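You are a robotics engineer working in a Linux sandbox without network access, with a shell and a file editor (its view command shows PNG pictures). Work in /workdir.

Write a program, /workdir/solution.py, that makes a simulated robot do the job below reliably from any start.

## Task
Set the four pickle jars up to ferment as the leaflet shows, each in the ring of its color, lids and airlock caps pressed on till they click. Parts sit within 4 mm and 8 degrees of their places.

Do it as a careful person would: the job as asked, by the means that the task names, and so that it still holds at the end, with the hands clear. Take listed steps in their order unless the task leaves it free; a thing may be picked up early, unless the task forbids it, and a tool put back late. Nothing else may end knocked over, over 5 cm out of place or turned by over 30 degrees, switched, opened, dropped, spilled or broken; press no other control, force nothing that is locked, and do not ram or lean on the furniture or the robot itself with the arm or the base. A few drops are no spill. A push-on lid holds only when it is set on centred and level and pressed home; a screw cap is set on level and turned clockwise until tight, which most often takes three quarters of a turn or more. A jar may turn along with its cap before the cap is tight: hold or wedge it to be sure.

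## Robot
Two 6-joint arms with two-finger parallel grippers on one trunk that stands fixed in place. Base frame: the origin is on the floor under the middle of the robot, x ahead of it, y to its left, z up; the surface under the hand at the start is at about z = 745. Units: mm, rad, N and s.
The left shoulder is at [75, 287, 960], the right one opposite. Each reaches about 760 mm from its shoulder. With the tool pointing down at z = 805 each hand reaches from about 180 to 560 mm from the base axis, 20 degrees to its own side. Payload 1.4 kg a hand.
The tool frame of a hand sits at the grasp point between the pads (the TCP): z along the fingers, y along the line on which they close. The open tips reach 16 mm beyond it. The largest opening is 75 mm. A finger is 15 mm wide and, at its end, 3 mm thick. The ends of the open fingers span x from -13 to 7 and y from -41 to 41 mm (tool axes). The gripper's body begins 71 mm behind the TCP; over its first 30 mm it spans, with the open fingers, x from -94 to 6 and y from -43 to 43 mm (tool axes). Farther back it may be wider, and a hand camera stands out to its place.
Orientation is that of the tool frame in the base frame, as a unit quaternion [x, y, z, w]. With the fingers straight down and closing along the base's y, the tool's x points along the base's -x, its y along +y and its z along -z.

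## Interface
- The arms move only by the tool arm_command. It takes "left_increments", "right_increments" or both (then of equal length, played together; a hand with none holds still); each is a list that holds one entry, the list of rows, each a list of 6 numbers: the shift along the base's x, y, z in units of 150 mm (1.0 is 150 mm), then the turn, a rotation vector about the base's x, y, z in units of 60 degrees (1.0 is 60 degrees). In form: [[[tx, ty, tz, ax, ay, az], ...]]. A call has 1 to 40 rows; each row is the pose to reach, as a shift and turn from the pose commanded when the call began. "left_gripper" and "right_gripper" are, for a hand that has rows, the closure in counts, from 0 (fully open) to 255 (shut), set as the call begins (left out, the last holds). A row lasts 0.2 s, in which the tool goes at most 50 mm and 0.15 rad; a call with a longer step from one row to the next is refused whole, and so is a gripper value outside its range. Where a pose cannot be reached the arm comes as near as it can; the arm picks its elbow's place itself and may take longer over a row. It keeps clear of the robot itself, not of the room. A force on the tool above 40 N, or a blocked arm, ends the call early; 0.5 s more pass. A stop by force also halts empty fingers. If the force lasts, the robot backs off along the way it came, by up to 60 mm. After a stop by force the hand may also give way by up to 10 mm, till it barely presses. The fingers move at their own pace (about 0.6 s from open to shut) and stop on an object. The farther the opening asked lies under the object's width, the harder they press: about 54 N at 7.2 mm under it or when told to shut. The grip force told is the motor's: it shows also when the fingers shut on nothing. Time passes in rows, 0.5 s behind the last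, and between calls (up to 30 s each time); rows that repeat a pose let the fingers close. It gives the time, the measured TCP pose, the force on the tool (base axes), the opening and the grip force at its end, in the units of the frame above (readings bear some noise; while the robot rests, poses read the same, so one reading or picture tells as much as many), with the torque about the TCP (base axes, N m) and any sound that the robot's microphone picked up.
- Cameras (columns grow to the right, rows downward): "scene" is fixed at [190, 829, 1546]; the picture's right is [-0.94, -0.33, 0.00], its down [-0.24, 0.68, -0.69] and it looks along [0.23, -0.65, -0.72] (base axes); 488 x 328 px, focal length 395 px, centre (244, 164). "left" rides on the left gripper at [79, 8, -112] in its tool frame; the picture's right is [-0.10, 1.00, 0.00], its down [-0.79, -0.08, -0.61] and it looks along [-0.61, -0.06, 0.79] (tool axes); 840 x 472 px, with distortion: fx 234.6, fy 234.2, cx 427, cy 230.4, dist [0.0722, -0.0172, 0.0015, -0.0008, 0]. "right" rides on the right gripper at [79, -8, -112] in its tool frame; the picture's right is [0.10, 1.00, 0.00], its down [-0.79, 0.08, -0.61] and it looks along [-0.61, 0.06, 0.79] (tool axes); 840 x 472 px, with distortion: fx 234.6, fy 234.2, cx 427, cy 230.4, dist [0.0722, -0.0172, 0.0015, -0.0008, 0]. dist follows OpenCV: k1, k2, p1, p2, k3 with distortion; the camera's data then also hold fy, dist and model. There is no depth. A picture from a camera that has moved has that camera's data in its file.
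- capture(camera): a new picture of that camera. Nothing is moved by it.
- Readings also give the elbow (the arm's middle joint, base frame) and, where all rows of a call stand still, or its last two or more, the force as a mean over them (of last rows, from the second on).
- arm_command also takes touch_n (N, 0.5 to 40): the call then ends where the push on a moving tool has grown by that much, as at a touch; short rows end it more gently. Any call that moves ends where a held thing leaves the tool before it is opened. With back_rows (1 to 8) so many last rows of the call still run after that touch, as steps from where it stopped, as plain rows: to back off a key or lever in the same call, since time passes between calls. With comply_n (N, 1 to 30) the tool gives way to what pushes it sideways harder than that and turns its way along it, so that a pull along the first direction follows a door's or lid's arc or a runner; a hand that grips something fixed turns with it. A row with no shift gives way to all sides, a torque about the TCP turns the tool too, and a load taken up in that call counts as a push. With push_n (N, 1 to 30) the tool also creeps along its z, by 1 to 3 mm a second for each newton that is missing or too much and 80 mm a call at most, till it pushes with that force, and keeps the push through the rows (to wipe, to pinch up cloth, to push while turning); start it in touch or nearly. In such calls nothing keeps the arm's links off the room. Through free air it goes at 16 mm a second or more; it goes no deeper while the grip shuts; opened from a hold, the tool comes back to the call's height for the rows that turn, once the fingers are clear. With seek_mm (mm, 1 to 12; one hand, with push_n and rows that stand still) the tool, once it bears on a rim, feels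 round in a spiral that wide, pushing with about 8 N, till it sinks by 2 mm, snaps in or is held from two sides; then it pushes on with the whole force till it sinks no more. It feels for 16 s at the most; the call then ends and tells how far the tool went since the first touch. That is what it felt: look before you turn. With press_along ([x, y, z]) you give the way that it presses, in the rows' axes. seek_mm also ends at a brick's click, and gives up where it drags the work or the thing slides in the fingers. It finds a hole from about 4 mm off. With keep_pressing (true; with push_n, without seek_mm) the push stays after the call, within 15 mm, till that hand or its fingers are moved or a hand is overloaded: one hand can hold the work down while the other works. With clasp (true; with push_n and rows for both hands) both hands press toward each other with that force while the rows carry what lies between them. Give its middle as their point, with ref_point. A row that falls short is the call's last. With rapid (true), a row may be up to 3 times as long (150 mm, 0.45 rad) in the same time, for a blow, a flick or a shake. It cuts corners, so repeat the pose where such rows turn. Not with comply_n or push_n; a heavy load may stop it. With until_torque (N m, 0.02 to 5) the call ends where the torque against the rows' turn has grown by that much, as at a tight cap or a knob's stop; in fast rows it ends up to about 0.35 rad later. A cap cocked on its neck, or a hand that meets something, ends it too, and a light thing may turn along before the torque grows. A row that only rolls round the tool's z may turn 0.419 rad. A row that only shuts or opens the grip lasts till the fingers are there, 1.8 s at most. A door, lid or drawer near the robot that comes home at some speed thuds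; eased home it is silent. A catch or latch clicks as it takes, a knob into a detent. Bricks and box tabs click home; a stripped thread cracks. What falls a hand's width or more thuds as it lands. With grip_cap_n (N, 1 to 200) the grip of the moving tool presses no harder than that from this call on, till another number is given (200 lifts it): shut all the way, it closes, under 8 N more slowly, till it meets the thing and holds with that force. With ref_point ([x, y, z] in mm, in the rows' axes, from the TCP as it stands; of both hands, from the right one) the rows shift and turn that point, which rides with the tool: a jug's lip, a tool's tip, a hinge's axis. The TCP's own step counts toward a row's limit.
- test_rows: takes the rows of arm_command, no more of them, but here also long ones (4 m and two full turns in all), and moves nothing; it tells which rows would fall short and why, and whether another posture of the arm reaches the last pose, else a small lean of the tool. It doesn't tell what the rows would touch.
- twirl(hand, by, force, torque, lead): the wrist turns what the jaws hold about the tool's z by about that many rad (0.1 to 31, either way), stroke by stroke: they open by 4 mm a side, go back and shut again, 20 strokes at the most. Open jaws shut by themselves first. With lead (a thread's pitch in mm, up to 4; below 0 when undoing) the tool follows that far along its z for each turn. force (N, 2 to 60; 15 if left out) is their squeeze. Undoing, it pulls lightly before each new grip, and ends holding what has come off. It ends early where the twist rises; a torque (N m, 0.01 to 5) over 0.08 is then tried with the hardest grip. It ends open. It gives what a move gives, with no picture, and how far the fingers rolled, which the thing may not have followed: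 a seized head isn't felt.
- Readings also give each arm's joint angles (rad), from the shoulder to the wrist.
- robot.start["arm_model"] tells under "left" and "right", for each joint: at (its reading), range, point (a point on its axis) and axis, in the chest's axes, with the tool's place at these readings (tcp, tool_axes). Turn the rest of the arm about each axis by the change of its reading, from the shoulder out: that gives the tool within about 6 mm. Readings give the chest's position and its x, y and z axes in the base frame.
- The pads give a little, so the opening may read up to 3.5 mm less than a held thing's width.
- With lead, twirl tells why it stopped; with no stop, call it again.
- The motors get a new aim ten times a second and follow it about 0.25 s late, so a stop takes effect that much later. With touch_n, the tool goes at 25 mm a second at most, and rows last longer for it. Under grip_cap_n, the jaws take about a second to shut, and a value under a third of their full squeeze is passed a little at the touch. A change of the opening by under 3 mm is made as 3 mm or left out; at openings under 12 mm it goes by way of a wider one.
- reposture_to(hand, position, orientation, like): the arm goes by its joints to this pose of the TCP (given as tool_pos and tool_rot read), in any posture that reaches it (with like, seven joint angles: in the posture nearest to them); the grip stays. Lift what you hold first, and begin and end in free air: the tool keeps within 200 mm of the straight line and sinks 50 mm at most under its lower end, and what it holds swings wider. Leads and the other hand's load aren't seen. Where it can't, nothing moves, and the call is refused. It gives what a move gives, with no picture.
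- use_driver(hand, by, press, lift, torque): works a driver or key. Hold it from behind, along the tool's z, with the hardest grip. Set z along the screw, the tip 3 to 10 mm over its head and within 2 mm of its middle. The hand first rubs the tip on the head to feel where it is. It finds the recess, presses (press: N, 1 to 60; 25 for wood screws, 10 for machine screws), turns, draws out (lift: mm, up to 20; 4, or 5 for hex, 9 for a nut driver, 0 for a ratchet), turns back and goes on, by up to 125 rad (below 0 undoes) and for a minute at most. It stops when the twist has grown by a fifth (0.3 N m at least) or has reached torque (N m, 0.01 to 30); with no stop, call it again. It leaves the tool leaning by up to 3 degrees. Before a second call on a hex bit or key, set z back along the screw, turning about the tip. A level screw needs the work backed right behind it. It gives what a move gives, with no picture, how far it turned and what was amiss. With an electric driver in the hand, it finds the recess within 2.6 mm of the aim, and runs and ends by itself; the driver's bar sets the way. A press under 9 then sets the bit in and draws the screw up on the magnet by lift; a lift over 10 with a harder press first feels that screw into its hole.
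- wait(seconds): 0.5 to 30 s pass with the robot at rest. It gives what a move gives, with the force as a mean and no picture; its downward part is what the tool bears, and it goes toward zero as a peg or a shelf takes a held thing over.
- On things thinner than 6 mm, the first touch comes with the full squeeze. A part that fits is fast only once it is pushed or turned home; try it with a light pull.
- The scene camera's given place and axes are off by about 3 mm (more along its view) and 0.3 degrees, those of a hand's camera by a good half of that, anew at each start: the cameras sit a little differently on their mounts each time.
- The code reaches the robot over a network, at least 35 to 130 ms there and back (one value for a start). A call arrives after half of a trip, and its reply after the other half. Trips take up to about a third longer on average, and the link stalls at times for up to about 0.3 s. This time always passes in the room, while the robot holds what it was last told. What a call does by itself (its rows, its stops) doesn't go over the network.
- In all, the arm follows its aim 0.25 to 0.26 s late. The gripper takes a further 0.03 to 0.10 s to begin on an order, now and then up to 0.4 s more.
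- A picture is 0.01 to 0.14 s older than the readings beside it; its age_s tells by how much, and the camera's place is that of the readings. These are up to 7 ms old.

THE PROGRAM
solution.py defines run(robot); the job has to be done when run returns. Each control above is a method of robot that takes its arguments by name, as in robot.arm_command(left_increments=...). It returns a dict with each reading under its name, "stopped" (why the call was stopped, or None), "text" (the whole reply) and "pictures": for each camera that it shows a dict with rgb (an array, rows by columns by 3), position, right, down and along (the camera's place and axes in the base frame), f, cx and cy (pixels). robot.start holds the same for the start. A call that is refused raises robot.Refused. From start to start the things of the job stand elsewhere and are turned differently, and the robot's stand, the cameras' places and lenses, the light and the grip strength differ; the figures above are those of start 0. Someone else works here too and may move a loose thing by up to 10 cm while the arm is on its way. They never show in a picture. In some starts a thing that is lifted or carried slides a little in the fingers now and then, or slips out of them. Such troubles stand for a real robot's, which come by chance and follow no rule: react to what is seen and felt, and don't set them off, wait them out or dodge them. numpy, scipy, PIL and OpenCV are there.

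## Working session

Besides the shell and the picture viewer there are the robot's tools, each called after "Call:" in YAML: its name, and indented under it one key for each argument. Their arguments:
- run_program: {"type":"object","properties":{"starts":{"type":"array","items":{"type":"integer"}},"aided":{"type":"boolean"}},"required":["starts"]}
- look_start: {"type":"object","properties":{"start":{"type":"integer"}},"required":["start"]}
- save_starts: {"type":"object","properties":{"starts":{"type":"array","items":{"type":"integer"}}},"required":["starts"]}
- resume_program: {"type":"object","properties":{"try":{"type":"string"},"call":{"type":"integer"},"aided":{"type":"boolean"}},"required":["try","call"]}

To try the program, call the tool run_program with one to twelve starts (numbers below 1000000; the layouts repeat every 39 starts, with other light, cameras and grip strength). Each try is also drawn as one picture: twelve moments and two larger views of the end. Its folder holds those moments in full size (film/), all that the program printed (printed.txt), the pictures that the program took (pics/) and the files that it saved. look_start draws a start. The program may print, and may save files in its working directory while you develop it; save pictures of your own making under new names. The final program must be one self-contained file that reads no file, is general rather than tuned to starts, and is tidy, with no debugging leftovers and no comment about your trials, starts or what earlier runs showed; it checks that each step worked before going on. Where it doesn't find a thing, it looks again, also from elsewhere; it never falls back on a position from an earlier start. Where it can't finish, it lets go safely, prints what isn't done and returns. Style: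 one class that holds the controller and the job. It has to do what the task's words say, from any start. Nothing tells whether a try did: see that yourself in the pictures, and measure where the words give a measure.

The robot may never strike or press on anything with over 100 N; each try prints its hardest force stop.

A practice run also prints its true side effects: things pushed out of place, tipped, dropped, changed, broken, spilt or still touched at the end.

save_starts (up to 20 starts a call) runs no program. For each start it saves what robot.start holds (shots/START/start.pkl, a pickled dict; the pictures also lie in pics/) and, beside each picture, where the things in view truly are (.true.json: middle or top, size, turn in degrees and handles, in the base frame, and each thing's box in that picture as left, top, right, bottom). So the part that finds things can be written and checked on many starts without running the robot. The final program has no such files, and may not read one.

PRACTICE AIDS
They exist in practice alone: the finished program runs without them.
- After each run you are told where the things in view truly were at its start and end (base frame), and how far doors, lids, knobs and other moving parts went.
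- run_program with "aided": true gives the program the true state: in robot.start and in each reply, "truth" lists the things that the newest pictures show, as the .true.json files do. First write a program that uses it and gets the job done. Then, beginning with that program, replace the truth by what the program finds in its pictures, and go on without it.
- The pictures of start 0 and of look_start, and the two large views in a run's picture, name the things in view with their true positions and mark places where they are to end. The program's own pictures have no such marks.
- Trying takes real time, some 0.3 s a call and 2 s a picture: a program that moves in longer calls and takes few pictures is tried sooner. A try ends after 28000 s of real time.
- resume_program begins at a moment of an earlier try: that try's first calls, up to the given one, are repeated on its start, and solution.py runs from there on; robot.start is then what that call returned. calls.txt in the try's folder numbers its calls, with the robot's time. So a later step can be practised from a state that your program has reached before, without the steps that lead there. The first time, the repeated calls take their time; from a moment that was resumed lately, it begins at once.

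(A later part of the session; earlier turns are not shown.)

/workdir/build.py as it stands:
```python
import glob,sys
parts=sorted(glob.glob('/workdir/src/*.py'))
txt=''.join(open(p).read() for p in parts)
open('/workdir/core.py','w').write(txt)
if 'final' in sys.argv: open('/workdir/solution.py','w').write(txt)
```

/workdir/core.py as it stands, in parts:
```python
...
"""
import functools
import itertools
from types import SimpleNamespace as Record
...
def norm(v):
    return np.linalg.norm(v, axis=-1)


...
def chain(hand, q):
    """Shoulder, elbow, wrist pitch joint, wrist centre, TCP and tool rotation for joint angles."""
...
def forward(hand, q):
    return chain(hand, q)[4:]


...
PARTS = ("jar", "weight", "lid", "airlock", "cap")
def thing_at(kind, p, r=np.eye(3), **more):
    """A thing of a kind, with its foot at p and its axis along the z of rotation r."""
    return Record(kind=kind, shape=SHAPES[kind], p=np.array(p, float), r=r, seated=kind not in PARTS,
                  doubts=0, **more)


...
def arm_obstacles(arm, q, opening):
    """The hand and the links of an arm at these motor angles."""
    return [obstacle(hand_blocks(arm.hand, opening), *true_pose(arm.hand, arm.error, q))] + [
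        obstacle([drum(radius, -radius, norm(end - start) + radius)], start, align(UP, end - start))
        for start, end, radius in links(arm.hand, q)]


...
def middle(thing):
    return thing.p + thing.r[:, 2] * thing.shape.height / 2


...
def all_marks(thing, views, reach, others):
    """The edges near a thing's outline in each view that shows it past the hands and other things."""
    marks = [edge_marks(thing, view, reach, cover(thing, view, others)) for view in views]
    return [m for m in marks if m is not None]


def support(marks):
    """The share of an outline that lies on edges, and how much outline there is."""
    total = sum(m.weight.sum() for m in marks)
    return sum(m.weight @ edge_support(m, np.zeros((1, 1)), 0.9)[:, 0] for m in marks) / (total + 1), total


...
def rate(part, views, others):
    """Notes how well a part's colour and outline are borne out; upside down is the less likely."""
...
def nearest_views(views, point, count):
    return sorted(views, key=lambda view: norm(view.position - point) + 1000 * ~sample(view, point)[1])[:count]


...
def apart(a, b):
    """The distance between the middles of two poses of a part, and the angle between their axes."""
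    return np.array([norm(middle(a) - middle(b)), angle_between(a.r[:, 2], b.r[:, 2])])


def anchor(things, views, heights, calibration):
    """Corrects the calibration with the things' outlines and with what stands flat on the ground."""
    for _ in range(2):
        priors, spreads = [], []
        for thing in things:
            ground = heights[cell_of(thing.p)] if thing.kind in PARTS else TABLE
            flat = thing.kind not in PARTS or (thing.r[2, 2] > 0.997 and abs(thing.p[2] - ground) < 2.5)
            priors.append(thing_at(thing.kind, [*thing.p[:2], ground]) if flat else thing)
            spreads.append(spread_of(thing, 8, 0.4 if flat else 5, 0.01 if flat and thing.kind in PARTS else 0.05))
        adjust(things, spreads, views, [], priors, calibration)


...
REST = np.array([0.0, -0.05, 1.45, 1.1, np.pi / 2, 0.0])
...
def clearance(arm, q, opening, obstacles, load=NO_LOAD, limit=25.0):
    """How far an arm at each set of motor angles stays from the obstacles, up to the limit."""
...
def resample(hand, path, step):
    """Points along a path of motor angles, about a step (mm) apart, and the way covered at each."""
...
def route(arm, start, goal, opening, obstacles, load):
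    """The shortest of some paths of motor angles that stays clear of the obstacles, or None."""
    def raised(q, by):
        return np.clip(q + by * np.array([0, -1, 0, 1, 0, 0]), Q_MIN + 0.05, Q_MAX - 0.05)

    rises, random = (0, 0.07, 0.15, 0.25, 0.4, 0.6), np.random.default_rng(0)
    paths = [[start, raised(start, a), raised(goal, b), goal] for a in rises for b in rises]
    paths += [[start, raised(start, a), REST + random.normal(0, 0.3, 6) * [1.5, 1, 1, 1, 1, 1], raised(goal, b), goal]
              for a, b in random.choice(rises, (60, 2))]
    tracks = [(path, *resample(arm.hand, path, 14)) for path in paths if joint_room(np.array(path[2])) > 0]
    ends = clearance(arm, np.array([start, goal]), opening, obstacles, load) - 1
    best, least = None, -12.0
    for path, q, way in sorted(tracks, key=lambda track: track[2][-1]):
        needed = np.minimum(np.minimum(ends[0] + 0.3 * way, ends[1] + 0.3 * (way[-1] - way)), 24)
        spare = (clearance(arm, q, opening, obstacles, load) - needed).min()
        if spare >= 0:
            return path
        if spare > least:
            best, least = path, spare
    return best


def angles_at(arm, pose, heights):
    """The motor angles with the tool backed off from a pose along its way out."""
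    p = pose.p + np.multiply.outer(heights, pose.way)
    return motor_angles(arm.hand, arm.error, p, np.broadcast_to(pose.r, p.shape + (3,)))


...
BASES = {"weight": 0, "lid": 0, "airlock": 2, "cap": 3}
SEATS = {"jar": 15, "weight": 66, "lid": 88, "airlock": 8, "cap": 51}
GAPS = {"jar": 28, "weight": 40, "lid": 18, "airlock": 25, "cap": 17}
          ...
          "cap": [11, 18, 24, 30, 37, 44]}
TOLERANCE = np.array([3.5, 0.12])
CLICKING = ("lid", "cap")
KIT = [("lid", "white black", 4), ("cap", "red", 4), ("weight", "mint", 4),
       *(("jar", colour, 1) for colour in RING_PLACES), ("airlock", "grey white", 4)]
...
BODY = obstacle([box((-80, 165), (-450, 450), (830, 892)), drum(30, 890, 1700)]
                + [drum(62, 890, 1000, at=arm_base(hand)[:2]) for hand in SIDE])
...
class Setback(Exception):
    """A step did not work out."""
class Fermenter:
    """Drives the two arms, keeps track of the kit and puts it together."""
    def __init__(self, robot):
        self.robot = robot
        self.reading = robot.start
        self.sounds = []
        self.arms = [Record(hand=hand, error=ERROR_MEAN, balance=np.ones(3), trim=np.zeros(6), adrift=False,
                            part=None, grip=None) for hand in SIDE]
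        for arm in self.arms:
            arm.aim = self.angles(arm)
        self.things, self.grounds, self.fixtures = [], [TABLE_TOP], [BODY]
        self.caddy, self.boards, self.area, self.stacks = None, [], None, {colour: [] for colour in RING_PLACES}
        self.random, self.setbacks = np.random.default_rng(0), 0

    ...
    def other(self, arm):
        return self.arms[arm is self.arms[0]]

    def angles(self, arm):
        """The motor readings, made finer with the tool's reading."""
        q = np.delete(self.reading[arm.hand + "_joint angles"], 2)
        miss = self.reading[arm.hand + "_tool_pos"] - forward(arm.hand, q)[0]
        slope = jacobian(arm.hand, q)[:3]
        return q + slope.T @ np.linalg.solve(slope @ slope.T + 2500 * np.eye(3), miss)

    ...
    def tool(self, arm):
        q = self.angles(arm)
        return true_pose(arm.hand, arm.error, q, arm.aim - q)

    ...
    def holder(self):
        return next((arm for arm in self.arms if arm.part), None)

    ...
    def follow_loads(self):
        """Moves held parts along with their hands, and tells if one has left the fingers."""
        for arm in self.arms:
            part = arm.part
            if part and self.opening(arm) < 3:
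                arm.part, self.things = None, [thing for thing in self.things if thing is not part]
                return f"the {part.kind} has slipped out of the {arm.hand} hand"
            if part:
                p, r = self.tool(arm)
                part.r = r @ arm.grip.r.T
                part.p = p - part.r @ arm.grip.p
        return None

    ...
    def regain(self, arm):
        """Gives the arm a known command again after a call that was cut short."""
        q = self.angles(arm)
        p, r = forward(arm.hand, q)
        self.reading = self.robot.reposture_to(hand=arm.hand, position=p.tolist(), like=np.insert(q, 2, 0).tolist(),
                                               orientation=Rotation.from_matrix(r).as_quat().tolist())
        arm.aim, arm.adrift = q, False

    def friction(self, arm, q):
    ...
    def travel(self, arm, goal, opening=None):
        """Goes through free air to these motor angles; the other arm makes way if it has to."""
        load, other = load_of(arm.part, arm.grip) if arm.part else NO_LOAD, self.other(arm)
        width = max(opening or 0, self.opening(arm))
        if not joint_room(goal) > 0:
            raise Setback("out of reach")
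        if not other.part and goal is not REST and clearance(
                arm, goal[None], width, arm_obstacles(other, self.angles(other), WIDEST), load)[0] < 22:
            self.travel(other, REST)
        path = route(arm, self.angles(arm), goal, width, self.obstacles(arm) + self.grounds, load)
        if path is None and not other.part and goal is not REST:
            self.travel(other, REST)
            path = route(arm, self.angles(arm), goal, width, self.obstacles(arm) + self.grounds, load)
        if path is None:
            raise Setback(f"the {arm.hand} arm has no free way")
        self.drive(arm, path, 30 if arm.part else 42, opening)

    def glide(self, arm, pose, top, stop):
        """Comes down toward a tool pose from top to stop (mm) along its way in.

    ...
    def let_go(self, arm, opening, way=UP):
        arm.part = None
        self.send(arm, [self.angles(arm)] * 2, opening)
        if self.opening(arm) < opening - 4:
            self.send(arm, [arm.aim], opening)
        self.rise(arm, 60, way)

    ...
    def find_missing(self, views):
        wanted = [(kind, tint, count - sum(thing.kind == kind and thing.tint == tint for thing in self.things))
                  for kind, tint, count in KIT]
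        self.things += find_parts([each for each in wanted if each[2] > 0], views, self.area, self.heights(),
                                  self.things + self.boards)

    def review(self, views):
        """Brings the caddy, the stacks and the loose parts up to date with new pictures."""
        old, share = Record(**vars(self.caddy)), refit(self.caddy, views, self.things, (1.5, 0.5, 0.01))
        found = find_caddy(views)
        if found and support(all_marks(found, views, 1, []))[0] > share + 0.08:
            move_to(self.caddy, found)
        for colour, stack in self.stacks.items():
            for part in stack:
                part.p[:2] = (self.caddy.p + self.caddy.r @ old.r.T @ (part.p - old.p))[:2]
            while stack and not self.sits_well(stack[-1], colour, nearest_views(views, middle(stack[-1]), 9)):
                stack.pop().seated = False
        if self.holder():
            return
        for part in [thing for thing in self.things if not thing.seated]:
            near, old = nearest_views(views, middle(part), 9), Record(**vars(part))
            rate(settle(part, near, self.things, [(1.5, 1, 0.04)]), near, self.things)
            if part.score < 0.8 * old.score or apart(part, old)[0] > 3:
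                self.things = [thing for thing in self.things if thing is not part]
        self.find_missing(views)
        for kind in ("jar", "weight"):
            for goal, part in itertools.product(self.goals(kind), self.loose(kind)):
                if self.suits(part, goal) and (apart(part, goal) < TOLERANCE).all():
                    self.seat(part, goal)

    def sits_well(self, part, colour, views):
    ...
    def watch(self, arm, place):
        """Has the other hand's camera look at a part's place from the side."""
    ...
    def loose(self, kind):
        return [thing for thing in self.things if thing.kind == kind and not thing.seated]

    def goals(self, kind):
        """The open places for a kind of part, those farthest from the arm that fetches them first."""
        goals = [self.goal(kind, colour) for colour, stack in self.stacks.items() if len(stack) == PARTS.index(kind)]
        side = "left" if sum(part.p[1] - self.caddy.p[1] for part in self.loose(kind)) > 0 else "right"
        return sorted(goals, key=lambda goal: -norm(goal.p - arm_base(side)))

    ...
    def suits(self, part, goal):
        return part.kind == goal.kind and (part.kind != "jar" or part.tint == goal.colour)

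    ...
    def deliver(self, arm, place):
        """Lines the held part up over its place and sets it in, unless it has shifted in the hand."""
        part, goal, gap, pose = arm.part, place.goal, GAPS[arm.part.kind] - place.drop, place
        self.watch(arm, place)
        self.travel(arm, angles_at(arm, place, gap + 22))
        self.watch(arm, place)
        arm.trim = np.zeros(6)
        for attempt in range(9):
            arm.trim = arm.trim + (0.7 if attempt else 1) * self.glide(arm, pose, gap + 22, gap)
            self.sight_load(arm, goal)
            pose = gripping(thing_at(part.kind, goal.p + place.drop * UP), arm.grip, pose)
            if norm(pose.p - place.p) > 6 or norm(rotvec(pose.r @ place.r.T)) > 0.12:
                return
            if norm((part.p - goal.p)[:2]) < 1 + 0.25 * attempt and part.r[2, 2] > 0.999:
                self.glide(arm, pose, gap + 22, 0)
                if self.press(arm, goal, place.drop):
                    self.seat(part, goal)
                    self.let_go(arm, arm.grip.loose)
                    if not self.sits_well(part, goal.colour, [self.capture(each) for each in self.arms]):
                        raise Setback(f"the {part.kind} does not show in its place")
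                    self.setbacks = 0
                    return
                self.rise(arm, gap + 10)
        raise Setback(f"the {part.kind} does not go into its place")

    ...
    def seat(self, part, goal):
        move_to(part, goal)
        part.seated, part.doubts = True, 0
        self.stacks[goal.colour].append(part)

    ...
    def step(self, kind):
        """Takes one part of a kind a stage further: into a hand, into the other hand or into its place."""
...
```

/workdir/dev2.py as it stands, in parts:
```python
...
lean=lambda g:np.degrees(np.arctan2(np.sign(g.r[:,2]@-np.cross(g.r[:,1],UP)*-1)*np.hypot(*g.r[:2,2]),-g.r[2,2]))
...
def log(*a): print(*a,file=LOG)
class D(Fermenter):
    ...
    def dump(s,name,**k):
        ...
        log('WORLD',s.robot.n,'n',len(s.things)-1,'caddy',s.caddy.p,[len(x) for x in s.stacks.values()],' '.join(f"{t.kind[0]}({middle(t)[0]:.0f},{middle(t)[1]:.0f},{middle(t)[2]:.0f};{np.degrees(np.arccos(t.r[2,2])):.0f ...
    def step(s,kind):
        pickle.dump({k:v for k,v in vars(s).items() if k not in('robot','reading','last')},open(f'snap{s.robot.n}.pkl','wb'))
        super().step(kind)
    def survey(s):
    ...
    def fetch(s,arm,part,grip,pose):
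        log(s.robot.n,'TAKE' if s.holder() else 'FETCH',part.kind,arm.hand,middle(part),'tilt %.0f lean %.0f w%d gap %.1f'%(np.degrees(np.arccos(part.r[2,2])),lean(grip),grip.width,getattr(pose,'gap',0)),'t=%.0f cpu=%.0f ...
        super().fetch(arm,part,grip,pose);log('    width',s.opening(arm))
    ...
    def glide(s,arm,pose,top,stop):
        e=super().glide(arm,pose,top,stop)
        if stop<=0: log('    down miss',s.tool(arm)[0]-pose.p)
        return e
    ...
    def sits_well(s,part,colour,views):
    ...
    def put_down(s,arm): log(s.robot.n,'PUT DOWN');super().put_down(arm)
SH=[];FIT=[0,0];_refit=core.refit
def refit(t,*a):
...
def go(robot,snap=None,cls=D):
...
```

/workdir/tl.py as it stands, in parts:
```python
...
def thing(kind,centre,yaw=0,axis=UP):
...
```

```bash
cd /workdir && cat tl.py; cat t33.py; ls runs; ls runs/020_start25 | head -100; df -h . | tail -1
```

```text
# offline helpers
import pickle,time,sys
from core import *
np.set_printoptions(precision=2,suppress=True,linewidth=200)
def clear_of_hands(view):
    width, height = view.size
    pixels = np.mgrid[4:height:8, 4:width:8][::-1].reshape(2, -1).T
    rays = np.c_[unproject(view, pixels), np.ones(len(pixels))] @ view.rotation.T
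    hidden = blocked(view.position, view.position + 900 * rays, view.hands).reshape(height // 8, -1)
    return np.uint8(cv2.resize(np.float32(hidden), (width, height)) < 0.02)
def mkview(l,lag=0.):
    p=l['pic'];h=l['h'];R=np.array([p['right'],p['down'],p['along']]).T;u,_,v=np.linalg.svd(R);R=u@v
    free=np.full(p['rgb'].shape[:2],255,np.uint8)
    poly=np.array([[350,180],[505,180],[640,305],[590,410],[560,472],[320,472],[285,410],[220,310]])
    cv2.fillPoly(free,[poly],0)
    return Record(hand=h,q=np.delete(l['r'][h+'_joint angles'],2),lag=lag,rgb=p['rgb'],told=(np.array(p['position']),R),position=np.array(p['position']),rotation=R,focal=np.array([p['f'],p['fy']]),centre=np.array([p['cx'],p['cy']]),dist=np.array(p['dist']),free=free,opening=l['r'][h+'_grip_width'],reading=l['r'])
def loadviews(run):
    log=pickle.load(open(f'/workdir/runs/{run}/log.pkl','rb'));V=[];qc={}
    for l in log:
        if l['kind']=='move': qc[l['h']]=l['qc']
        else:
            v=mkview(l); v.lag=qc[l['h']]-v.q if l['h'] in qc else 0.; V.append(v)
    return V
def setposes(V,err,slack=None):
    for k,v in enumerate(V):
        v.position,v.rotation=camera_pose(v,err.reshape(2,-1)[int(v.hand=='right')])
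        if slack is not None and k<len(slack): v.position=v.position+slack[k,:3];v.rotation=rot(slack[k,3:])@v.rotation
def prep(V):
    for v in V: v.size=np.array(v.rgb.shape[1::-1]);v.smooth=smoothed(v.rgb,np.ones(3));v.free=clear_of_hands(v)
    for h in SIDE:
        U=[v for v in V if v.hand==h];b=white_balance(U)
        for v in U: v.smooth=smoothed(v.rgb,b);v.balance=b
def thing(kind,centre,yaw=0,axis=UP):
    r=align(UP,unit(axis))@turn(2,np.radians(yaw))
    return thing_at(kind,np.array(centre,float)-r[:,2]*SHAPES[kind].height/2,r)
def draw(things,view,box=None,s=4,col=(0,255,0)):
    pts=[outline(t,view.position)[0] for t in things];uv,d=project(view,np.vstack(pts));uv=uv[d>0]
    if box is None:
        c=project(view,middle(things[0]))[0];w=max(np.abs(project(view,pts[0])[0]-c).max()*1.25,12)
    else: c,w=box
    S=s if s>20 else int(2*w*s);k=S/(2*w)
    M=np.array([[-k,0,S/2+k*c[0]],[0,-k,S/2+k*c[1]]])
    im=cv2.warpAffine(view.rgb[...,::-1].copy(),M,(S,S),flags=cv2.INTER_CUBIC)
    for u in uv@M[:,:2].T+M[:,2]:
        if 0<=u[0]<S and 0<=u[1]<S: cv2.circle(im,(int(u[0]*8),int(u[1]*8)),8,col,-1,cv2.LINE_AA,3)
    return im
def sheet(ims,n,name='v/a.png'):
    ims=list(ims);ims+=[ims[0]*0]*(-len(ims)%n)
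    cv2.imwrite('/workdir/'+name,np.vstack([np.hstack(ims[i:i+n]) for i in range(0,len(ims),n)]))

def survey(run):
    import os
    f=f'/workdir/runs/{run}/cal.pkl'
    if os.path.exists(f): V,cal=pickle.load(open(f,'rb'))
    else:
        V=pickle.load(open(f'/workdir/runs/{run}/views.pkl','rb'))
        for v in V: v.free=clear_of_hands(v)
        cal=calibrate(V);print(run,'median',cal.miss,len(cal.points))
        pickle.dump((V,cal),open(f,'wb'))
    prep(V);return V,cal

def loadworld(s,pre='019_start'):
    run=pre+str(s);V,cal=survey(run)
    cal,cad,B,P,top,leaf,poses=pickle.load(open(f'/workdir/runs/{run}/world.pkl','rb'))
    for v,(p,r) in zip(V,poses): v.position,v.rotation=p,r
    for t in [cad]+B+P: t.shape=SHAPES[t.kind]
    return V,cal,cad,B,P,top,leaf
def truthmap(s,P):
    from truthlib import truth
    T=truth(int(s)%39)
    A=np.array([t['centre'] for t in T[1:]]);M=np.array([middle(p) for p in P]);j=norm(A[:,None]-M).argmin(1);ok=norm(A-M[j])<30
    z=A[:,0]+1j*A[:,1];w=M[j,0]+1j*M[j,1];c=np.polyfit(z[ok],w[ok],1)
    for t in T:
        u=np.polyval(c,t['centre'][0]+1j*t['centre'][1]);t['at']=np.array([u.real,u.imag,t['centre'][2]])
    return T
def crop(view,p,mm=45,S=160):
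    uv,d=project(view,p)
    w=mm*view.focal[0]/max(d,1);k=S/(2*w)
    M=np.array([[-k,0,S/2+k*uv[0]],[0,-k,S/2+k*uv[1]]])
    return cv2.warpAffine(view.rgb[...,::-1].copy(),M,(S,S),flags=cv2.INTER_CUBIC)
def bestviews(V,p,n):
    return nearest_views(V,np.array(p),n)
from tl import *
def fake(s):
    cal,cad,B,P,top,leaf,_=pickle.load(open(f'runs/019_start{s}/world.pkl','rb'))
    f=Fermenter.__new__(Fermenter);f.arms=[Record(hand=h,error=cal.errors[h],part=None) for h in SIDE]
    for t in [cad]+B+P: t.shape=SHAPES[t.kind];t.seated=t.kind not in PARTS
    f.caddy=cad;f.things=[cad]+P;f.stacks={c:[] for c in RING_PLACES};f.random=np.random.default_rng(0);f.setbacks=0
    f.grounds=[TABLE_TOP]+[obstacle([PLANK],b.p,b.r) for b in B];f.fixtures=[BODY,leaf]+[obstacle(SOCKETS,b.p,b.r) for b in B if b.kind=='rack']
    return f
lean=lambda g:np.degrees(np.arctan2(g.r[0,2],-g.r[2,2]))
if __name__=='__main__':
  for s in sys.argv[1:]:
    f=fake(s);t0=time.time();print('start',s)
    for kind in PARTS:
        out=[]
        while f.goals(kind):
            pl=None
            for brush in (False,True):
                for g in f.goals(kind):
                    pl=f.plan(g,brush)
                    if pl: break
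                    out.append('x')
                if pl: break
            if not pl: out.append('FAIL '+str([(middle(p).round(),p.r[:,2]) for p in f.loose(kind)]));[f.stacks[g.colour].append(g) for g in f.goals(kind)];break
            a,b=pl.pick,pl.place
            out.append(f"{a.arm.hand[0]}{lean(a.grip):.0f}"+(f">{lean(b.grip):.0f}[{pl.meeting[0].gap:.0f}]" if pl.meeting else '')+f"({a.gap:.0f},{b.gap:.0f})"+('B' if brush else '')+(f'd{b.drop}' if b.drop else ''))
            move_to(a.part,g);a.part.seated=True;f.stacks[g.colour].append(a.part)
        print('  ',kind,' '.join(out))
    print('   t %.0f'%(time.time()-t0))
002_start1
004_start0
005_start18
005_start25
006_start25
007_start25
008_start25
009_start25
010_start25
011_start18
011_start25
011_start32
012_start14
012_start20
012_start22
012_start23
012_start25
012_start26
012_start32
012_start33
012_start38
012_start4
013_start25
014_start25
015_start25
016_start25
017_start25
018_start18
018_start25
018_start3
019_start14
019_start16
019_start22
019_start23
019_start27
019_start32
019_start33
019_start37
019_start4
019_start7
020_start18
020_start25
calls.txt
film
film.png
log.txt
pics
printed.txt
sight104.pkl
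sight107.pkl
sight114.pkl
sight117.pkl
sight125.pkl
sight128.pkl
sight131.pkl
sight138.pkl
sight141.pkl
sight149.pkl
sight152.pkl
sight159.pkl
sight162.pkl
sight170.pkl
sight177.pkl
sight180.pkl
sight188.pkl
sight191.pkl
sight198.pkl
sight201.pkl
sight209.pkl
sight216.pkl
sight220.pkl
sight51.pkl
sight59.pkl
sight62.pkl
sight69.pkl
sight72.pkl
sight80.pkl
sight83.pkl
sight86.pkl
sight93.pkl
sight96.pkl
snap0.pkl
snap114.pkl
snap120.pkl
snap138.pkl
snap144.pkl
snap159.pkl
snap165.pkl
snap177.pkl
snap183.pkl
snap198.pkl
snap204.pkl
snap216.pkl
snap223.pkl
snap224.pkl
snap48.pkl
snap54.pkl
snap69.pkl
snap75.pkl
snap93.pkl
snap99.pkl
solution.py
survey48.pkl
/dev/vda        252G  4.5G   77G   6% /
```

```bash
cd /workdir && cat > sn.py <<'EOF'
# offline: controller from a snapshot (angles = aims unless the reading was saved)
from tl import *
import core
def load(run,n):
    d=pickle.load(open(f'/workdir/runs/{run}/snap{n}.pkl','rb'))
    f=Fermenter.__new__(Fermenter);vars(f).update(d)
    if 'reading0' in d: f.reading=d['reading0']
    else:
        f.reading={}
        for a in f.arms: f.reading.update({a.hand+'_joint angles':np.insert(a.aim,2,0),a.hand+'_tool_pos':forward(a.hand,a.aim)[0],a.hand+'_grip_width':a.grip.width if a.part else 75.})
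    return f
EOF
cat > t34.py <<'EOF'
from sn import *
for run,n in(('020_start25',223),('020_start18',227)):
    f=load(run,n)
    for a in f.arms: print(a.hand,a.aim,forward(a.hand,a.aim)[0])
    def drive(arm,path,*a):
        q,w=resample(arm.hand,path,30);o=f.other(arm)
        print('drive',arm.hand,np.array(path))
        print(np.c_[forward(arm.hand,q)[0],chain(arm.hand,q)[1],chain(arm.hand,q)[3],clearance(arm,q,75,arm_obstacles(o,o.aim,25),limit=200.),clearance(arm,q,75,[BODY],limit=200.)])
        f.reading.update({arm.hand+'_joint angles':np.insert(path[-1],2,0),arm.hand+'_tool_pos':forward(arm.hand,path[-1])[0]})
    f.drive=drive
    def glide(*a): raise Setback('glide')
    f.glide=glide
    try: f.step('lid')
    except Setback as e: print(e)
f=load('020_start25',224)
for a in f.arms: print(a.hand,a.aim,forward(a.hand,a.aim)[0])
EOF
OMP_NUM_THREADS=1 python3 t34.py
```

```text
left [ 0.8   0.79  1.21  0.73  1.2  -0.89] [406.48 -94.43 863.25]
right [-0.01 -0.06  1.44  1.12  1.56 -0.01] [ 402.69 -301.16 1113.58]
drive right [[-0.01 -0.06  1.44  1.12  1.56 -0.01]
 [-0.01 -0.31  1.44  1.37  1.56 -0.01]
 [-1.06  0.32  1.55  1.23  1.68  0.11]
 [ 0.44  0.44  2.02 -0.49  1.34 -0.19]
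 [ 0.44  0.44  2.02 -0.49  1.34 -0.19]]
[[ 402.69 -301.16 1113.58   63.04 -300.03 1223.45  336.28 -302.49 1272.26  121.69  125.76]
 [ 376.39 -300.93 1127.36   44.77 -299.86 1221.64  309.99 -302.25 1286.05  134.97  124.31]
 [ 349.21 -300.68 1139.29   26.67 -299.7  1218.56  282.81 -302.01 1297.97  152.5   121.85]
 [ 321.26 -300.43 1149.29    8.83 -299.54 1214.23  254.86 -301.75 1307.97  173.1   118.38]
 [ 308.04 -307.6  1150.      2.61 -297.89 1212.39  244.2  -306.77 1309.73  186.56  116.91]
 [ 315.82 -326.46 1139.08   13.24 -295.07 1215.35  258.62 -320.95 1301.21  190.6   119.28]
 [ 321.63 -346.35 1127.72   24.06 -293.7  1217.89  271.48 -337.07 1292.01  199.56  121.31]
 [ 325.35 -367.04 1115.95   34.91 -293.81 1219.99  282.55 -354.95 1282.13  200.    122.99]
 [ 326.89 -388.29 1103.8    45.61 -295.38 1221.66  291.64 -374.37 1271.6   200.    124.32]
 [ 326.18 -409.87 1091.29   56.01 -298.41 1222.88  298.57 -395.12 1260.43  200.    125.3 ]
 [ 323.19 -431.53 1078.43   65.92 -302.85 1223.66  303.19 -416.94 1248.66  200.    125.93]
 [ 317.91 -453.02 1065.27   75.19 -308.64 1223.99  305.37 -439.58 1236.3   200.    126.19]
 [ 310.35 -474.09 1051.81   83.68 -315.73 1223.87  305.03 -462.75 1223.38  200.    126.09]
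 [ 300.56 -494.46 1038.1    91.21 -324.   1223.29  302.1  -486.18 1209.91  200.    125.63]
 [ 288.61 -513.91 1024.16   97.66 -333.36 1222.25  296.55 -509.56 1195.94  200.    124.8 ]
 [ 274.6  -532.18 1010.01  102.89 -343.69 1220.76  288.38 -532.6  1181.48  200.    123.61]
 [ 258.65 -549.05  995.69  106.8  -354.85 1218.81  277.62 -555.02 1166.56  200.    122.05]
 [ 240.93 -564.3   981.22  109.28 -366.68 1216.39  264.35 -576.51 1151.2   200.    120.33]
 [ 221.62 -577.72  966.64  110.24 -379.03 1213.52  248.66 -596.78 1135.46  200.    118.69]
 [ 207.88 -587.65  952.96  110.74 -389.51 1210.65  236.74 -611.78 1120.82  200.    117.35]
 [ 233.53 -587.    945.08  116.91 -387.27 1210.22  258.08 -603.77 1114.52  200.    117.17]
 [ 259.53 -584.17  937.75  122.98 -384.61 1209.78  278.96 -594.18 1108.38  200.    116.99]
 [ 285.5  -579.15  931.03  128.87 -381.56 1209.34  299.1  -583.14 1102.47  200.    116.81]
 [ 311.44 -571.9   924.86  134.63 -378.1  1208.89  318.57 -570.6  1096.73  200.    116.63]
 [ 336.96 -562.47  919.28  140.16 -374.27 1208.45  337.09 -556.75 1091.21  200.    116.46]
 [ 362.08 -550.81  914.24  145.5  -370.06 1207.99  354.72 -541.52 1085.85  200.    116.29]
 [ 386.39 -537.04  909.77  150.57 -365.51 1207.53  371.23 -525.12 1080.71  200.    116.12]
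 [ 409.91 -521.11  905.83  155.4  -360.6  1207.07  386.66 -507.49 1075.73  200.    115.95]
 [ 432.29 -503.2   902.44  159.93 -355.38 1206.6   400.82 -488.86 1070.95  200.    115.79]
 [ 453.49 -483.28  899.57  164.17 -349.83 1206.13  413.73 -469.19 1066.34  200.    115.63]
 [ 473.23 -461.55  897.21  168.08 -344.   1205.65  425.25 -448.68 1061.91  200.    115.47]
 [ 491.43 -438.04  895.37  171.66 -337.88 1205.17  435.36 -427.35 1057.65  200.    115.31]
 [ 507.67 -413.28  894.04  174.83 -331.61 1204.69  443.89 -405.67 1053.62  192.65  115.15]
 [ 522.03 -387.23  893.18  177.63 -325.14 1204.21  450.9  -383.54 1049.77  171.55  115.  ]
 [ 534.34 -360.19  892.79  180.02 -318.54 1203.73  456.37 -361.22 1046.12  150.61  114.85]
 [ 544.59 -332.31  892.83  182.02 -311.82 1203.25  460.32 -338.78 1042.66  129.97  114.71]
 [ 552.75 -303.66  893.29  183.63 -304.98 1202.77  462.77 -316.24 1039.36  109.82  114.57]
 [ 558.74 -274.65  894.13  184.84 -298.11 1202.29  463.75 -293.88 1036.25   90.77  114.43]
 [ 562.63 -245.05  895.36  185.65 -291.12 1201.8   463.28 -271.51 1033.28   73.41  114.29]
 [ 564.34 -215.57  896.93  186.07 -284.17 1201.32  461.41 -249.61 1030.49   58.92  114.16]
 [ 563.93 -185.81  898.84  186.1  -277.16 1200.83  458.16 -227.87 1027.82   41.66  114.02]
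 [ 561.42 -156.35  901.06  185.73 -270.18 1200.35  453.61 -206.65 1025.31   18.05  113.89]
 [ 556.82 -127.08  903.58  184.99 -263.21 1199.86  447.77 -185.87 1022.93   -3.56  113.77]
 [ 550.17  -98.2   906.39  183.86 -256.28 1199.37  440.7  -165.63 1020.68  -25.96  113.64]
 [ 541.56  -69.98  909.46  182.36 -249.43 1198.88  432.47 -146.07 1018.56  -38.92  113.52]
 [ 530.95  -42.29  912.8   180.47 -242.62 1198.39  423.07 -127.08 1016.54  -46.8   113.4 ]]
drive left [[ 0.8   0.79  1.21  0.73  1.2  -0.89]
 [ 0.8   0.79  1.21  0.73  1.2  -0.89]
 [-0.24 -0.12  1.99  1.09  1.6  -0.45]
 [ 0.44  0.52  0.98  1.41  1.59  0.06]
 [ 0.44  0.77  0.98  1.16  1.59  0.06]]
[[ 406.48  -94.43  863.25  205.31  151.2  1145.36  398.4   -46.54 1028.27  155.34  108.21]
 [ 418.71  -68.78  871.19  206.4   163.56 1153.01  408.3   -24.6  1037.12  179.47  108.34]
 [ 429.09  -42.55  878.91  206.43  175.94 1160.35  416.69   -2.21 1045.68  200.    108.6 ]
 [ 437.7   -15.44  886.51  205.36  188.43 1167.48  423.64   20.9  1054.06  200.    109.02]
 [ 444.35   12.14  893.89  203.17  200.82 1174.31  428.99   44.38 1062.16  200.    109.58]
 [ 449.02   40.2   901.06  199.83  213.06 1180.84  432.74   68.25 1070.    200.    110.29]
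 [ 451.64   68.65  908.02  195.32  225.06 1187.06  434.82   92.43 1077.56  200.    111.16]
 [ 452.13   97.07  914.68  189.67  236.6  1192.89  435.17  116.58 1084.75  200.    112.19]
 [ 450.43  125.82  921.13  182.78  247.77 1198.39  433.75  140.99 1091.66  200.    113.4 ]
 [ 446.52  154.19  927.22  174.78  258.22 1203.44  430.54  165.1  1098.15  200.    114.77]
 [ 440.35  182.29  932.99  165.62  267.92 1208.05  425.51  188.99 1104.24  200.    116.31]
 [ 431.86  209.94  938.4   155.33  276.74 1212.18  418.61  212.51 1109.89  200.    118.03]
 [ 421.19  236.57  943.36  144.1   284.43 1215.74  409.96  235.21 1115.01  200.    119.92]
 [ 408.43  261.97  947.84  132.06  290.85 1218.7   399.64  256.9  1119.56  200.    121.96]
 [ 393.84  285.72  951.76  119.45  295.87 1221.01  387.86  277.24 1123.47  200.    123.81]
 [ 377.6   307.68  955.14  106.43  299.43 1222.67  374.78  296.12 1126.75  200.    125.14]
 [ 359.89  327.76  957.95   93.14  301.49 1223.67  360.54  313.48 1129.37  200.    125.94]
 [ 340.91  345.84  960.19   79.75  302.02 1224.    345.31  329.22 1131.35  200.    126.2 ]
 [ 320.87  361.84  961.85   66.43  301.03 1223.66  329.26  343.29 1132.66  200.    113.53]
 [ 299.97  375.73  962.93   53.33  298.53 1222.63  312.56  355.66 1133.32  200.    100.85]
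 [ 306.31  371.3   970.03   58.73  299.75 1223.14  319.35  351.53 1140.41  200.    105.81]
 [ 328.24  354.61  980.08   75.41  301.99 1223.96  339.52  336.18 1150.74  200.    121.07]
 [ 348.55  335.42  988.99   92.16  301.99 1223.72  358.21  318.49 1159.9   200.    125.97]
 [ 366.95  313.97  996.78  108.69  299.8  1222.44  375.15  298.68 1167.93  200.    124.95]
 [ 383.2   290.49 1003.49  124.73  295.49 1220.16  390.12  276.98 1174.84  200.    123.12]
 [ 397.09  265.28 1009.13  140.01  289.18 1216.92  402.9   253.64 1180.66  200.    120.67]
 [ 408.45  238.64 1013.75  154.3   281.04 1212.77  413.34  228.96 1185.43  200.    118.32]
 [ 417.16  210.85 1017.37  167.4   271.23 1207.75  421.32  203.22 1189.17  200.    116.2 ]
 [ 423.13  182.25 1020.04  179.15  259.95 1201.92  426.76  176.71 1191.94  200.    114.32]
 [ 426.33  153.14 1021.81  189.39  247.4  1195.32  429.62  149.74 1193.77  200.    112.69]
 [ 428.6   126.08 1020.26  198.52  234.65 1187.96  431.76  124.61 1192.24  200.    111.31]
 [ 444.72  118.48  996.96  210.84  228.84 1179.43  447.87  117.01 1168.94  200.    110.12]
 [ 459.52  111.5   972.62  222.67  223.26 1170.09  462.67  110.03 1144.6   200.    109.21]
 [ 472.95  105.16  947.33  233.96  217.93 1159.98  476.1   103.69 1119.31  200.    108.59]
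 [ 484.97   99.49  921.18  244.68  212.87 1149.12  488.12   98.02 1093.17  200.    108.26]]
glide
left [0.72 1.   0.81 0.92 1.57 0.02] [474.01 -63.02 866.64]
right [-0.01 -0.07  1.44  1.12  1.56 -0.01] [ 401.59 -301.15 1115.86]
the right arm has no free way
left [ 0.8   0.79  1.21  0.73  1.2  -0.89] [406.48 -94.43 863.25]
right [ 0.35  0.42  1.96 -0.37  1.33 -0.17] [554.3 -85.5 929. ]
```

```bash
cd /workdir && head -n 95 runs/020_start18/log.txt | cut -c1-330
```

```text
0 SURVEY 
WORLD 48 n 20 caddy [461.9 123.8 744.6] [0, 0, 0, 0] l(474,-57,768;0|76/83) l(470,-187,767;0|72/79) l(587,-94,767;0|71/79) l(560,-186,767;0|70/79) c(348,-160,761;0|96/83) c(330,-80,761;0|97/79) c(405,-125,761;0|90/81) c(443,-337,756;16|88/70) w(530,294,768;0|86/66) w(350,513,769;0|80/62) w(451,415,768;0|76/62) w(346,407,769;0|79
48 FETCH jar left [476.5 499.  803.9] tilt 1 lean 13 w60 gap 14.0 t=80 cpu=44
    sight 51 [-0.1 -0.3  0.2] 1.5deg [52]
    down miss [-0.9 -0.9  0.2]
    width 59.2
54 DELIVER jar orange left lean 13 drop 0 gap 14.0
    load 59 [-1.9  0.8  1.2] 1.2deg goal [-0.7  0.5 -0. ] off [-5.2  1.  20.4] tilt 1.2 [55, 54]
    load 62 [ 0.4 -1.1  0. ] 1.2deg goal [-0.  -0.3  0.1] off [-0.5 -0.5 28.9] tilt 1.2 [56, 52]
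    down miss [-0.6 -0.2  1.2]
      push z+0.7 F [ 5.3 -2.1 11.6] xy [-1.5 -0.1] tilt 0.3
      push z+1.7 F [ 4.7 -1.8  4.4] xy [-0.5  0.2] tilt 0.3
    pressed True
    sits 69 True [60] [-0.8  0.2  0.2] 0.3deg
69 FETCH jar left [579.7 391.5 803.9] tilt 1 lean 21 w60 gap 14.0 t=148 cpu=46
    sight 72 [ 1.6 -0.4 -0.1] 0.8deg [51]
    sight 74 [ 0.6 -0.2 -0.2] 0.1deg [53]
    down miss [ 3.4 -0.5 10.3]
    width 58.8
77 DELIVER jar green left lean 22 drop 0 gap 14.0
    load 82 [-1.2  1.  -1.1] 2.0deg goal [ 0.9 -0.3 -0.4] off [-6.5  0.1 23.6] tilt 2.6 [50, 62]
    load 85 [0.1 0.  0.3] 0.2deg goal [ 0.2  0.  -0.2] off [-1.2 -0.2 28.6] tilt 0.4 [48, 62]
    down miss [0.5 0.7 0.5]
      push z-0.7 F [ 4.6 -1.  12.9] xy [0.1 0.9] tilt 0.2
      push z+0.2 F [-0.8  1.   4.2] xy [0.8 0.9] tilt 0.2
    pressed True
    sits 92 True [59] [-0.3  0.1 -0.6] 0.2deg
92 FETCH jar left [375.6 330.9 804.5] tilt 1 lean 13 w60 gap 14.0 t=189 cpu=49
    sight 95 [ 1.4  0.2 -0.1] 0.9deg [56]
    down miss [-0.1 -0.1  0.6]
    width 59.2
98 DELIVER jar yellow left lean 13 drop 0 gap 14.0
    load 103 [ 0.6  0.6 -0.4] 1.7deg goal [-0.1 -0.2  0.3] off [-2.5  0.4 23.4] tilt 2.0 [49, 52]
    load 106 [-0.2 -0.1  0.4] 0.3deg goal [-0.  -0.1  0. ] off [-0.3  0.7 29. ] tilt 0.1 [47, 56]
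    down miss [0.7 0.5 1. ]
      push z+0.0 F [ 0.2  2.  10.3] xy [0.1 0.1] tilt 0.2
      push z+0.9 F [-2.3  3.8  3. ] xy [ 0.8 -0. ] tilt 0.3
    pressed True
    sits 113 True [59] [ 1.5  0.3 -1.1] 1.3deg
113 FETCH jar left [565.8 504.4 803.9] tilt 0 lean 21 w60 gap 14.0 t=226 cpu=51
    sight 116 [ 1.6 -1.2  0.1] 1.4deg [49]
    sight 118 [0.1 0.2 0.1] 0.3deg [52]
    down miss [1.4 1.4 8.4]
    width 58.8
121 DELIVER jar purple left lean 22 drop 0 gap 14.0
    load 126 [-2.6  0.8 -2.9] 2.3deg goal [-0.3  0.4 -0.2] off [-5.3 -0.5 21.8] tilt 2.4 [47, 53]
    load 129 [0.4 1.3 0.8] 2.0deg goal [ 0.1  0.3 -0.5] off [ 0.3  1.4 29.9] tilt 2.1 [49, 54]
    load 132 [-0.3  0.2 -0.3] 0.3deg goal [-0.1  0.1 -0.3] off [ 0.1 -0.1 28.6] tilt 0.3 [48, 54]
    down miss [0.7 0.2 0.2]
      push z-0.7 F [ 1.6 -0.2 11.1] xy [0.4 0.6] tilt 0.1
      push z+0.1 F [1.4 0.3 4.8] xy [1.  0.4] tilt 0.3
    pressed True
    sits 139 True [56] [ 0.4 -0.2 -0.1] 0.5deg
139 FETCH weight left [345.5 407.3 768.6] tilt 0 lean 21 w16 gap 14.0 t=271 cpu=55
    sight 142 [ 0.3  0.1 -0. ] 0.3deg [70]
    down miss [-0.4 -0.3 -0.2]
    width 14.6
145 DELIVER weight orange left lean 21 drop 0 gap 3.3
    load 150 [-1.  -0.3  1. ] 1.0deg goal [ 0.2 -0.5 -0.3] off [-2.   0.1 37.8] tilt 0.3 [65, 61]
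    load 153 [ 0.3 -0.4 -0.2] 0.8deg goal [ 0.2 -0.4 -0.2] off [-1.6  0.6 34.4] tilt 0.9 [63, 59]
    load 156 [0.2 0.6 0. ] 0.4deg goal [ 0.2  0.4 -0.1] off [ 0.4  0.4 38.8] tilt 0.3 [64, 59]
    down miss [0.  0.5 3.9]
      push z+2.0 F [1.4 0.8 7.2] xy [-0.4  0.3] tilt 0.3
      push z+2.8 F [-2.6  3.4  4.1] xy [0.1 0.2] tilt 0.5
    pressed True
    sits 163 True [62] [0.5 1.  0.4] 1.3deg
163 FETCH weight left [529.5 293.5 768.5] tilt 0 lean 13 w16 gap 14.0 t=314 cpu=59
    sight 166 [-0.2 -0.6 -0. ] 0.1deg [66]
    down miss [-0.6  0.2 -0.4]
    width 15.0
169 DELIVER weight green left lean 13 drop 0 gap 3.6
    load 174 [0.6 0.9 1.2] 1.7deg goal [-1.5  1.1 -0.2] off [ 0.8  0.1 37.9] tilt 0.9 [65, 56]
    down miss [ 0.1 -0.6  3.3]
      push z+2.6 F [ 4.5 -0.1  9.7] xy [ 0.  -0.6] tilt 0.2
      push z+3.2 F [3.1 0.3 4.8] xy [ 0.4 -0.9] tilt 0.3
    pressed True
    sits 181 True [51] [-0.8 -0.3  2.2] 1.0deg
181 FETCH weight left [450.6 415.1 768.4] tilt 0 lean 13 w16 gap 14.0 t=346 cpu=62
    sight 184 [-0.  -0.1  0. ] 0.1deg [66]
    down miss [ 0.4 -0.4  0.6]
    width 14.8
187 DELIVER weight yellow left lean 13 drop 0 gap 3.7
    load 192 [-0.5  0.3  1.1] 2.0deg goal [-1.7  0.3 -0.3] off [ 0.5 -0.7 39.7] tilt 2.0 [69, 55]
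    down miss [-1.1  0.2  3. ]
      push z+2.3 F [ 4.8 -2.6 11.8] xy [-1.2  0.5] tilt 0.2
      push z+2.8 F [ 3.4 -0.5  8.5] xy [-0.9  0.2] tilt 0.1
    pressed True
    sits 199 True [63] [-1.2 -0.6  0.3] 2.3deg
199 FETCH weight left [349.9 512.9 768.5] tilt 0 lean 13 w16 gap 14.0 t=380 cpu=65
    sight 202 [ 0.2 -0.   0. ] 0.3deg [67]
    down miss [ 0.3 -0.1 -0.3]
    width 14.8
205 DELIVER weight purple left lean 13 drop 0 gap 3.9
    load 210 [-1.1  0.7  1.1] 0.5deg goal [-1.1 -0.3  0.2] off [-0.5  1.4 38.4] tilt 0.3 [62, 57]
    load 213 [ 0.2 -0.  -0.1] 1.0deg goal [0.1 0.2 0.1] off [-0.4 -0.6 39.9] tilt 1.0 [63, 56]
```

```bash
cd /workdir && cat > ed.py <<'EOF'
import sys
def sub(f,a,b,n=1):
    p='/workdir/'+(f if '.' in f else 'src/'+f+'.py');s=open(p).read()
    assert s.count(a)==n,(f,s.count(a),a)
    open(p,'w').write(s.replace(a,b))
EOF
python3 - <<'EOF'
from ed import sub
sub('60_plan',"""    best, least = None, -12.0
""","""    if ends[1] < -4:
        return None
    best, least = None, -12.0
""")
sub('70_control','''        """Gives the arm a known command again after a call that was cut short."""
        q = self.angles(arm)
        p, r = forward(arm.hand, q)
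        self.reading = self.robot.reposture_to(hand=arm.hand, position=p.tolist(), like=np.insert(q, 2, 0).tolist(),
                                               orientation=Rotation.from_matrix(r).as_quat().tolist())
        arm.aim, arm.adrift = q, False
''','''        """Gives the arm a known command again after a call that was cut short, if it is free enough."""
        q = self.angles(arm)
        p, r = forward(arm.hand, q)
        with contextlib.suppress(self.robot.Refused):
            self.reading = self.robot.reposture_to(hand=arm.hand, position=p.tolist(), like=np.insert(q, 2, 0).tolist(),
                                                   orientation=Rotation.from_matrix(r).as_quat().tolist())
            arm.aim, arm.adrift = q, False
''')
sub('00_head','import functools\n','import contextlib\nimport functools\n')
sub('70_control','''        self.drive(arm, path, 30 if arm.part else 42, opening)
''','''        self.drive(arm, path, 30 if arm.part else 42, opening)
        if arm.adrift and goal is REST:
            self.regain(arm)
''')
sub('85_act','''        for arm in self.arms:
            if arm.adrift:
                self.regain(arm)
''','')
sub('85_act','''        self.watch(arm, place)
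        self.travel(arm, angles_at(arm, place, gap + 22))
''','''        self.travel(arm, angles_at(arm, place, gap + 22))
''')
sub('70_control','"weight": 66, "lid": 88','"weight": 67, "lid": 88')
sub('70_control','TOLERANCE = np.array([3.5, 0.12])\n','')
sub('50_find','''def anchor(''','''def in_place(part, goal):
    """Whether a part, as it is seen, sits at a goal."""
    off = middle(part) - middle(goal)
    return norm(off[:2]) < 3.5 and abs(off[2]) < 4.5 and apart(part, goal)[1] < 0.12


def anchor(''')
sub('75_look','''            while stack and not self.sits_well(stack[-1], colour, nearest_views(views, middle(stack[-1]), 9)):
                stack.pop().seated = False
        if self.holder():
            return
''','''            while stack and not self.sits_well(stack[-1], colour, nearest_views(views, middle(stack[-1]), 9)):
                self.forget(stack.pop())
        if self.holder():
            return
''')
sub('75_look','''                self.things = [thing for thing in self.things if thing is not part]
        self.find_missing(views)
        for kind in ("jar", "weight"):
            for goal, part in itertools.product(self.goals(kind), self.loose(kind)):
                if self.suits(part, goal) and (apart(part, goal) < TOLERANCE).all():
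                    self.seat(part, goal)
''','''                self.forget(part)
        for kind in PARTS:
            for goal in self.goals(kind):
                self.look_at_place(goal, nearest_views(views, middle(goal), 9))
        self.find_missing(views)

    def look_at_place(self, goal, views):
        """Finds a part that has come to lie in or on an open place."""
        kind, tint, count = next(each for each in KIT if each[0] == goal.kind and each[1] in (
            goal.colour if goal.kind == "jar" else each[1],))
        if sum(thing.kind == kind and thing.tint == tint for thing in self.things) < count:
            part = thing_at(kind, goal.p, tint=tint)
            refit(part, views, self.things, (2, 2, 0.06))
            if rate(part, views, [self.caddy]).match > 0.3 and support(all_marks(part, views, 1, self.things))[0] > 0.46:
                self.things.append(part)
                if kind in ("jar", "weight") and in_place(part, goal):
                    self.seat(part, goal)

    def forget(self, part):
        self.things = [thing for thing in self.things if thing is not part]
''')
sub('75_look','(apart(part, goal) < TOLERANCE).all():\n            part.p','in_place(part, goal):\n            part.p')
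sub('70_control','''                arm.part, self.things = None, [thing for thing in self.things if thing is not part]
''','''                arm.part = None
                self.forget(part)
''')
sub('dev2.py',"""    def step(s,kind):
        pickle.dump({k:v for k,v in vars(s).items() if k not in('robot','reading','last')},open(f'snap{s.robot.n}.pkl','wb'))
""","""    def snap(s): pickle.dump({**{k:v for k,v in vars(s).items() if k not in('robot','reading','last','survey')},'reading0':{k:v for k,v in s.reading.items() if k not in('pictures','truth','text')}},open(f'snap{s.robot.n}.pkl','wb'))
    def step(s,kind):
        s.snap()
""")
sub('dev2.py',"""        pickle.dump({k:v for k,v in vars(s).items() if k not in('robot','reading','last')},open(f'snap{s.robot.n}.pkl','wb'))
""","""        s.snap()
""")
sub('dev2.py',"""        if stop<=0: log('    down miss',s.tool(arm)[0]-pose.p)""","""        if stop<=0: log('    down miss',s.tool(arm)[0]-pose.p,'F',np.array(s.reading[arm.hand+'_ft_force']),'trim',arm.trim*1000)
        elif VERBOSE: log('    glide',s.tool(arm)[0]-pose.p-stop*pose.way,e*1000)""")
sub('dev2.py',"SH=[];FIT","VERBOSE=1;SH=[];FIT")
sub('dev2.py',"'tilt %.0f lean %.0f w%d gap %.1f'%(np.degrees(np.arccos(part.r[2,2])),lean(grip),grip.width,","'tilt %.0f lean %.0f w%d h%.0f gap %.1f'%(np.degrees(np.arccos(min(1,part.r[2,2]))),lean(grip),grip.width,grip.p[2],")
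EOF
python3 build.py; cat > solution.py <<'EOF'
import sys;sys.path.insert(0,'/workdir')
import dev2
def run(robot): dev2.go(robot,snap=('020_start25',223))
EOF
```

```text
(no output)
```

Call:
resume_program:
  try: "020_start25"
  call: 223
  aided: true

```text
start 25: the program ran to its end; ended at 1045 s after 326 calls; force stops 0; side effects: none; picture: runs/021_start25/film.png
truly, at the start (base frame, mm): fermenting caddy middle [440.0, 50.0, 762.0], turned -90.0 degrees; cucumber pickle jar middle [530.0, 365.0, 804.0], turned -64.0 degrees; pickling weight middle [389.0, 318.0, 768.0], turned 66.0 degrees; airlock middle [274.0, -402.0, 775.0], turned -16.0 degrees; carrot pickle jar middle [388.0, 430.0, 804.0], turned -29.0 degrees; pickling weight middle [386.0, 229.0, 768.0], turned 5.0 degrees; airlock middle [528.0, -381.0, 775.0], turned -1.0 degrees; cabbage pickle jar middle [512.0, 483.0, 804.0], turned 18.0 degrees; pickling weight middle [297.0, 363.0, 768.0], turned 75.0 degrees; airlock middle [354.0, -329.0, 785.0], turned -163.0 degrees; lemon pickle jar middle [555.0, 279.0, 804.0], turned -99.0 degrees; pickling weight middle [321.0, 288.0, 768.0], turned 177.0 degrees; airlock middle [292.0, -281.0, 785.0], turned 9.0 degrees; fermenting lid middle [577.0, -143.0, 764.0], turned -153.0 degrees; airlock cap middle [306.0, -107.0, 761.0], turned 60.0 degrees; fermenting lid middle [510.0, -240.0, 768.0], turned -90.0 degrees
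truly, at the end (base frame, mm): fermenting caddy middle [440.0, 50.0, 762.0], turned -90.0 degrees; cucumber pickle jar middle [489.0, 100.0, 809.0], turned -134.0 degrees; carrot pickle jar middle [490.0, 0.0, 809.0], turned -79.0 degrees; pickling weight middle [489.0, -1.0, 839.0], turned -25.0 degrees; airlock middle [528.0, -381.0, 775.0], turned -1.0 degrees; cabbage pickle jar middle [390.0, 99.0, 809.0], turned -23.0 degrees; pickling weight middle [390.0, 99.0, 839.0], turned 6.0 degrees; airlock middle [406.0, -438.0, 775.0], turned 179.0 degrees; lemon pickle jar middle [390.0, 1.0, 809.0], turned -139.0 degrees; pickling weight middle [488.0, 100.0, 839.0], turned 157.0 degrees; airlock middle [292.0, -281.0, 785.0], turned 9.0 degrees; fermenting lid middle [390.0, 1.0, 861.0], turned -116.0 degrees; airlock cap middle [306.0, -107.0, 761.0], turned 60.0 degrees; fermenting lid middle [490.0, 0.0, 861.0], turned -61.0 degrees; airlock cap middle [355.0, -178.0, 761.0], turned -90.0 degrees; fermenting lid middle [489.0, 100.0, 861.0], turned -94.0 degrees
Setback: stopped in row 3 (right hand): the arm was blocked; the commanded pose is now the measured one
Setback: stopped in row 3 (right hand): the arm was blocked; the commanded pose is now the measured one
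Setback: left hand out of reach, approached as far as the arm can
Setback: stopped in row 3 (right hand): the arm was blocked; the commanded pose is now the measured one
Setback: stopped in row 3 (right hand): the arm was blocked; the commanded pose is now the measured one
Setback: left hand out of reach, approached as far as the arm can
Setback: stopped in row 3 (right hand): the arm was blocked; the commanded pose is now the measured one
Setback: stopped in row 3 (right hand): the arm was blocked; the commanded pose is now the measured one
Not done in the green ring: airlock, cap
Not done in the orange ring: airlock, cap
Not done in the purple ring: airlock, cap
Not done in the yellow ring: airlock, cap
END [3, 3, 3, 3] calls 549 t 1045 cpu 32
```

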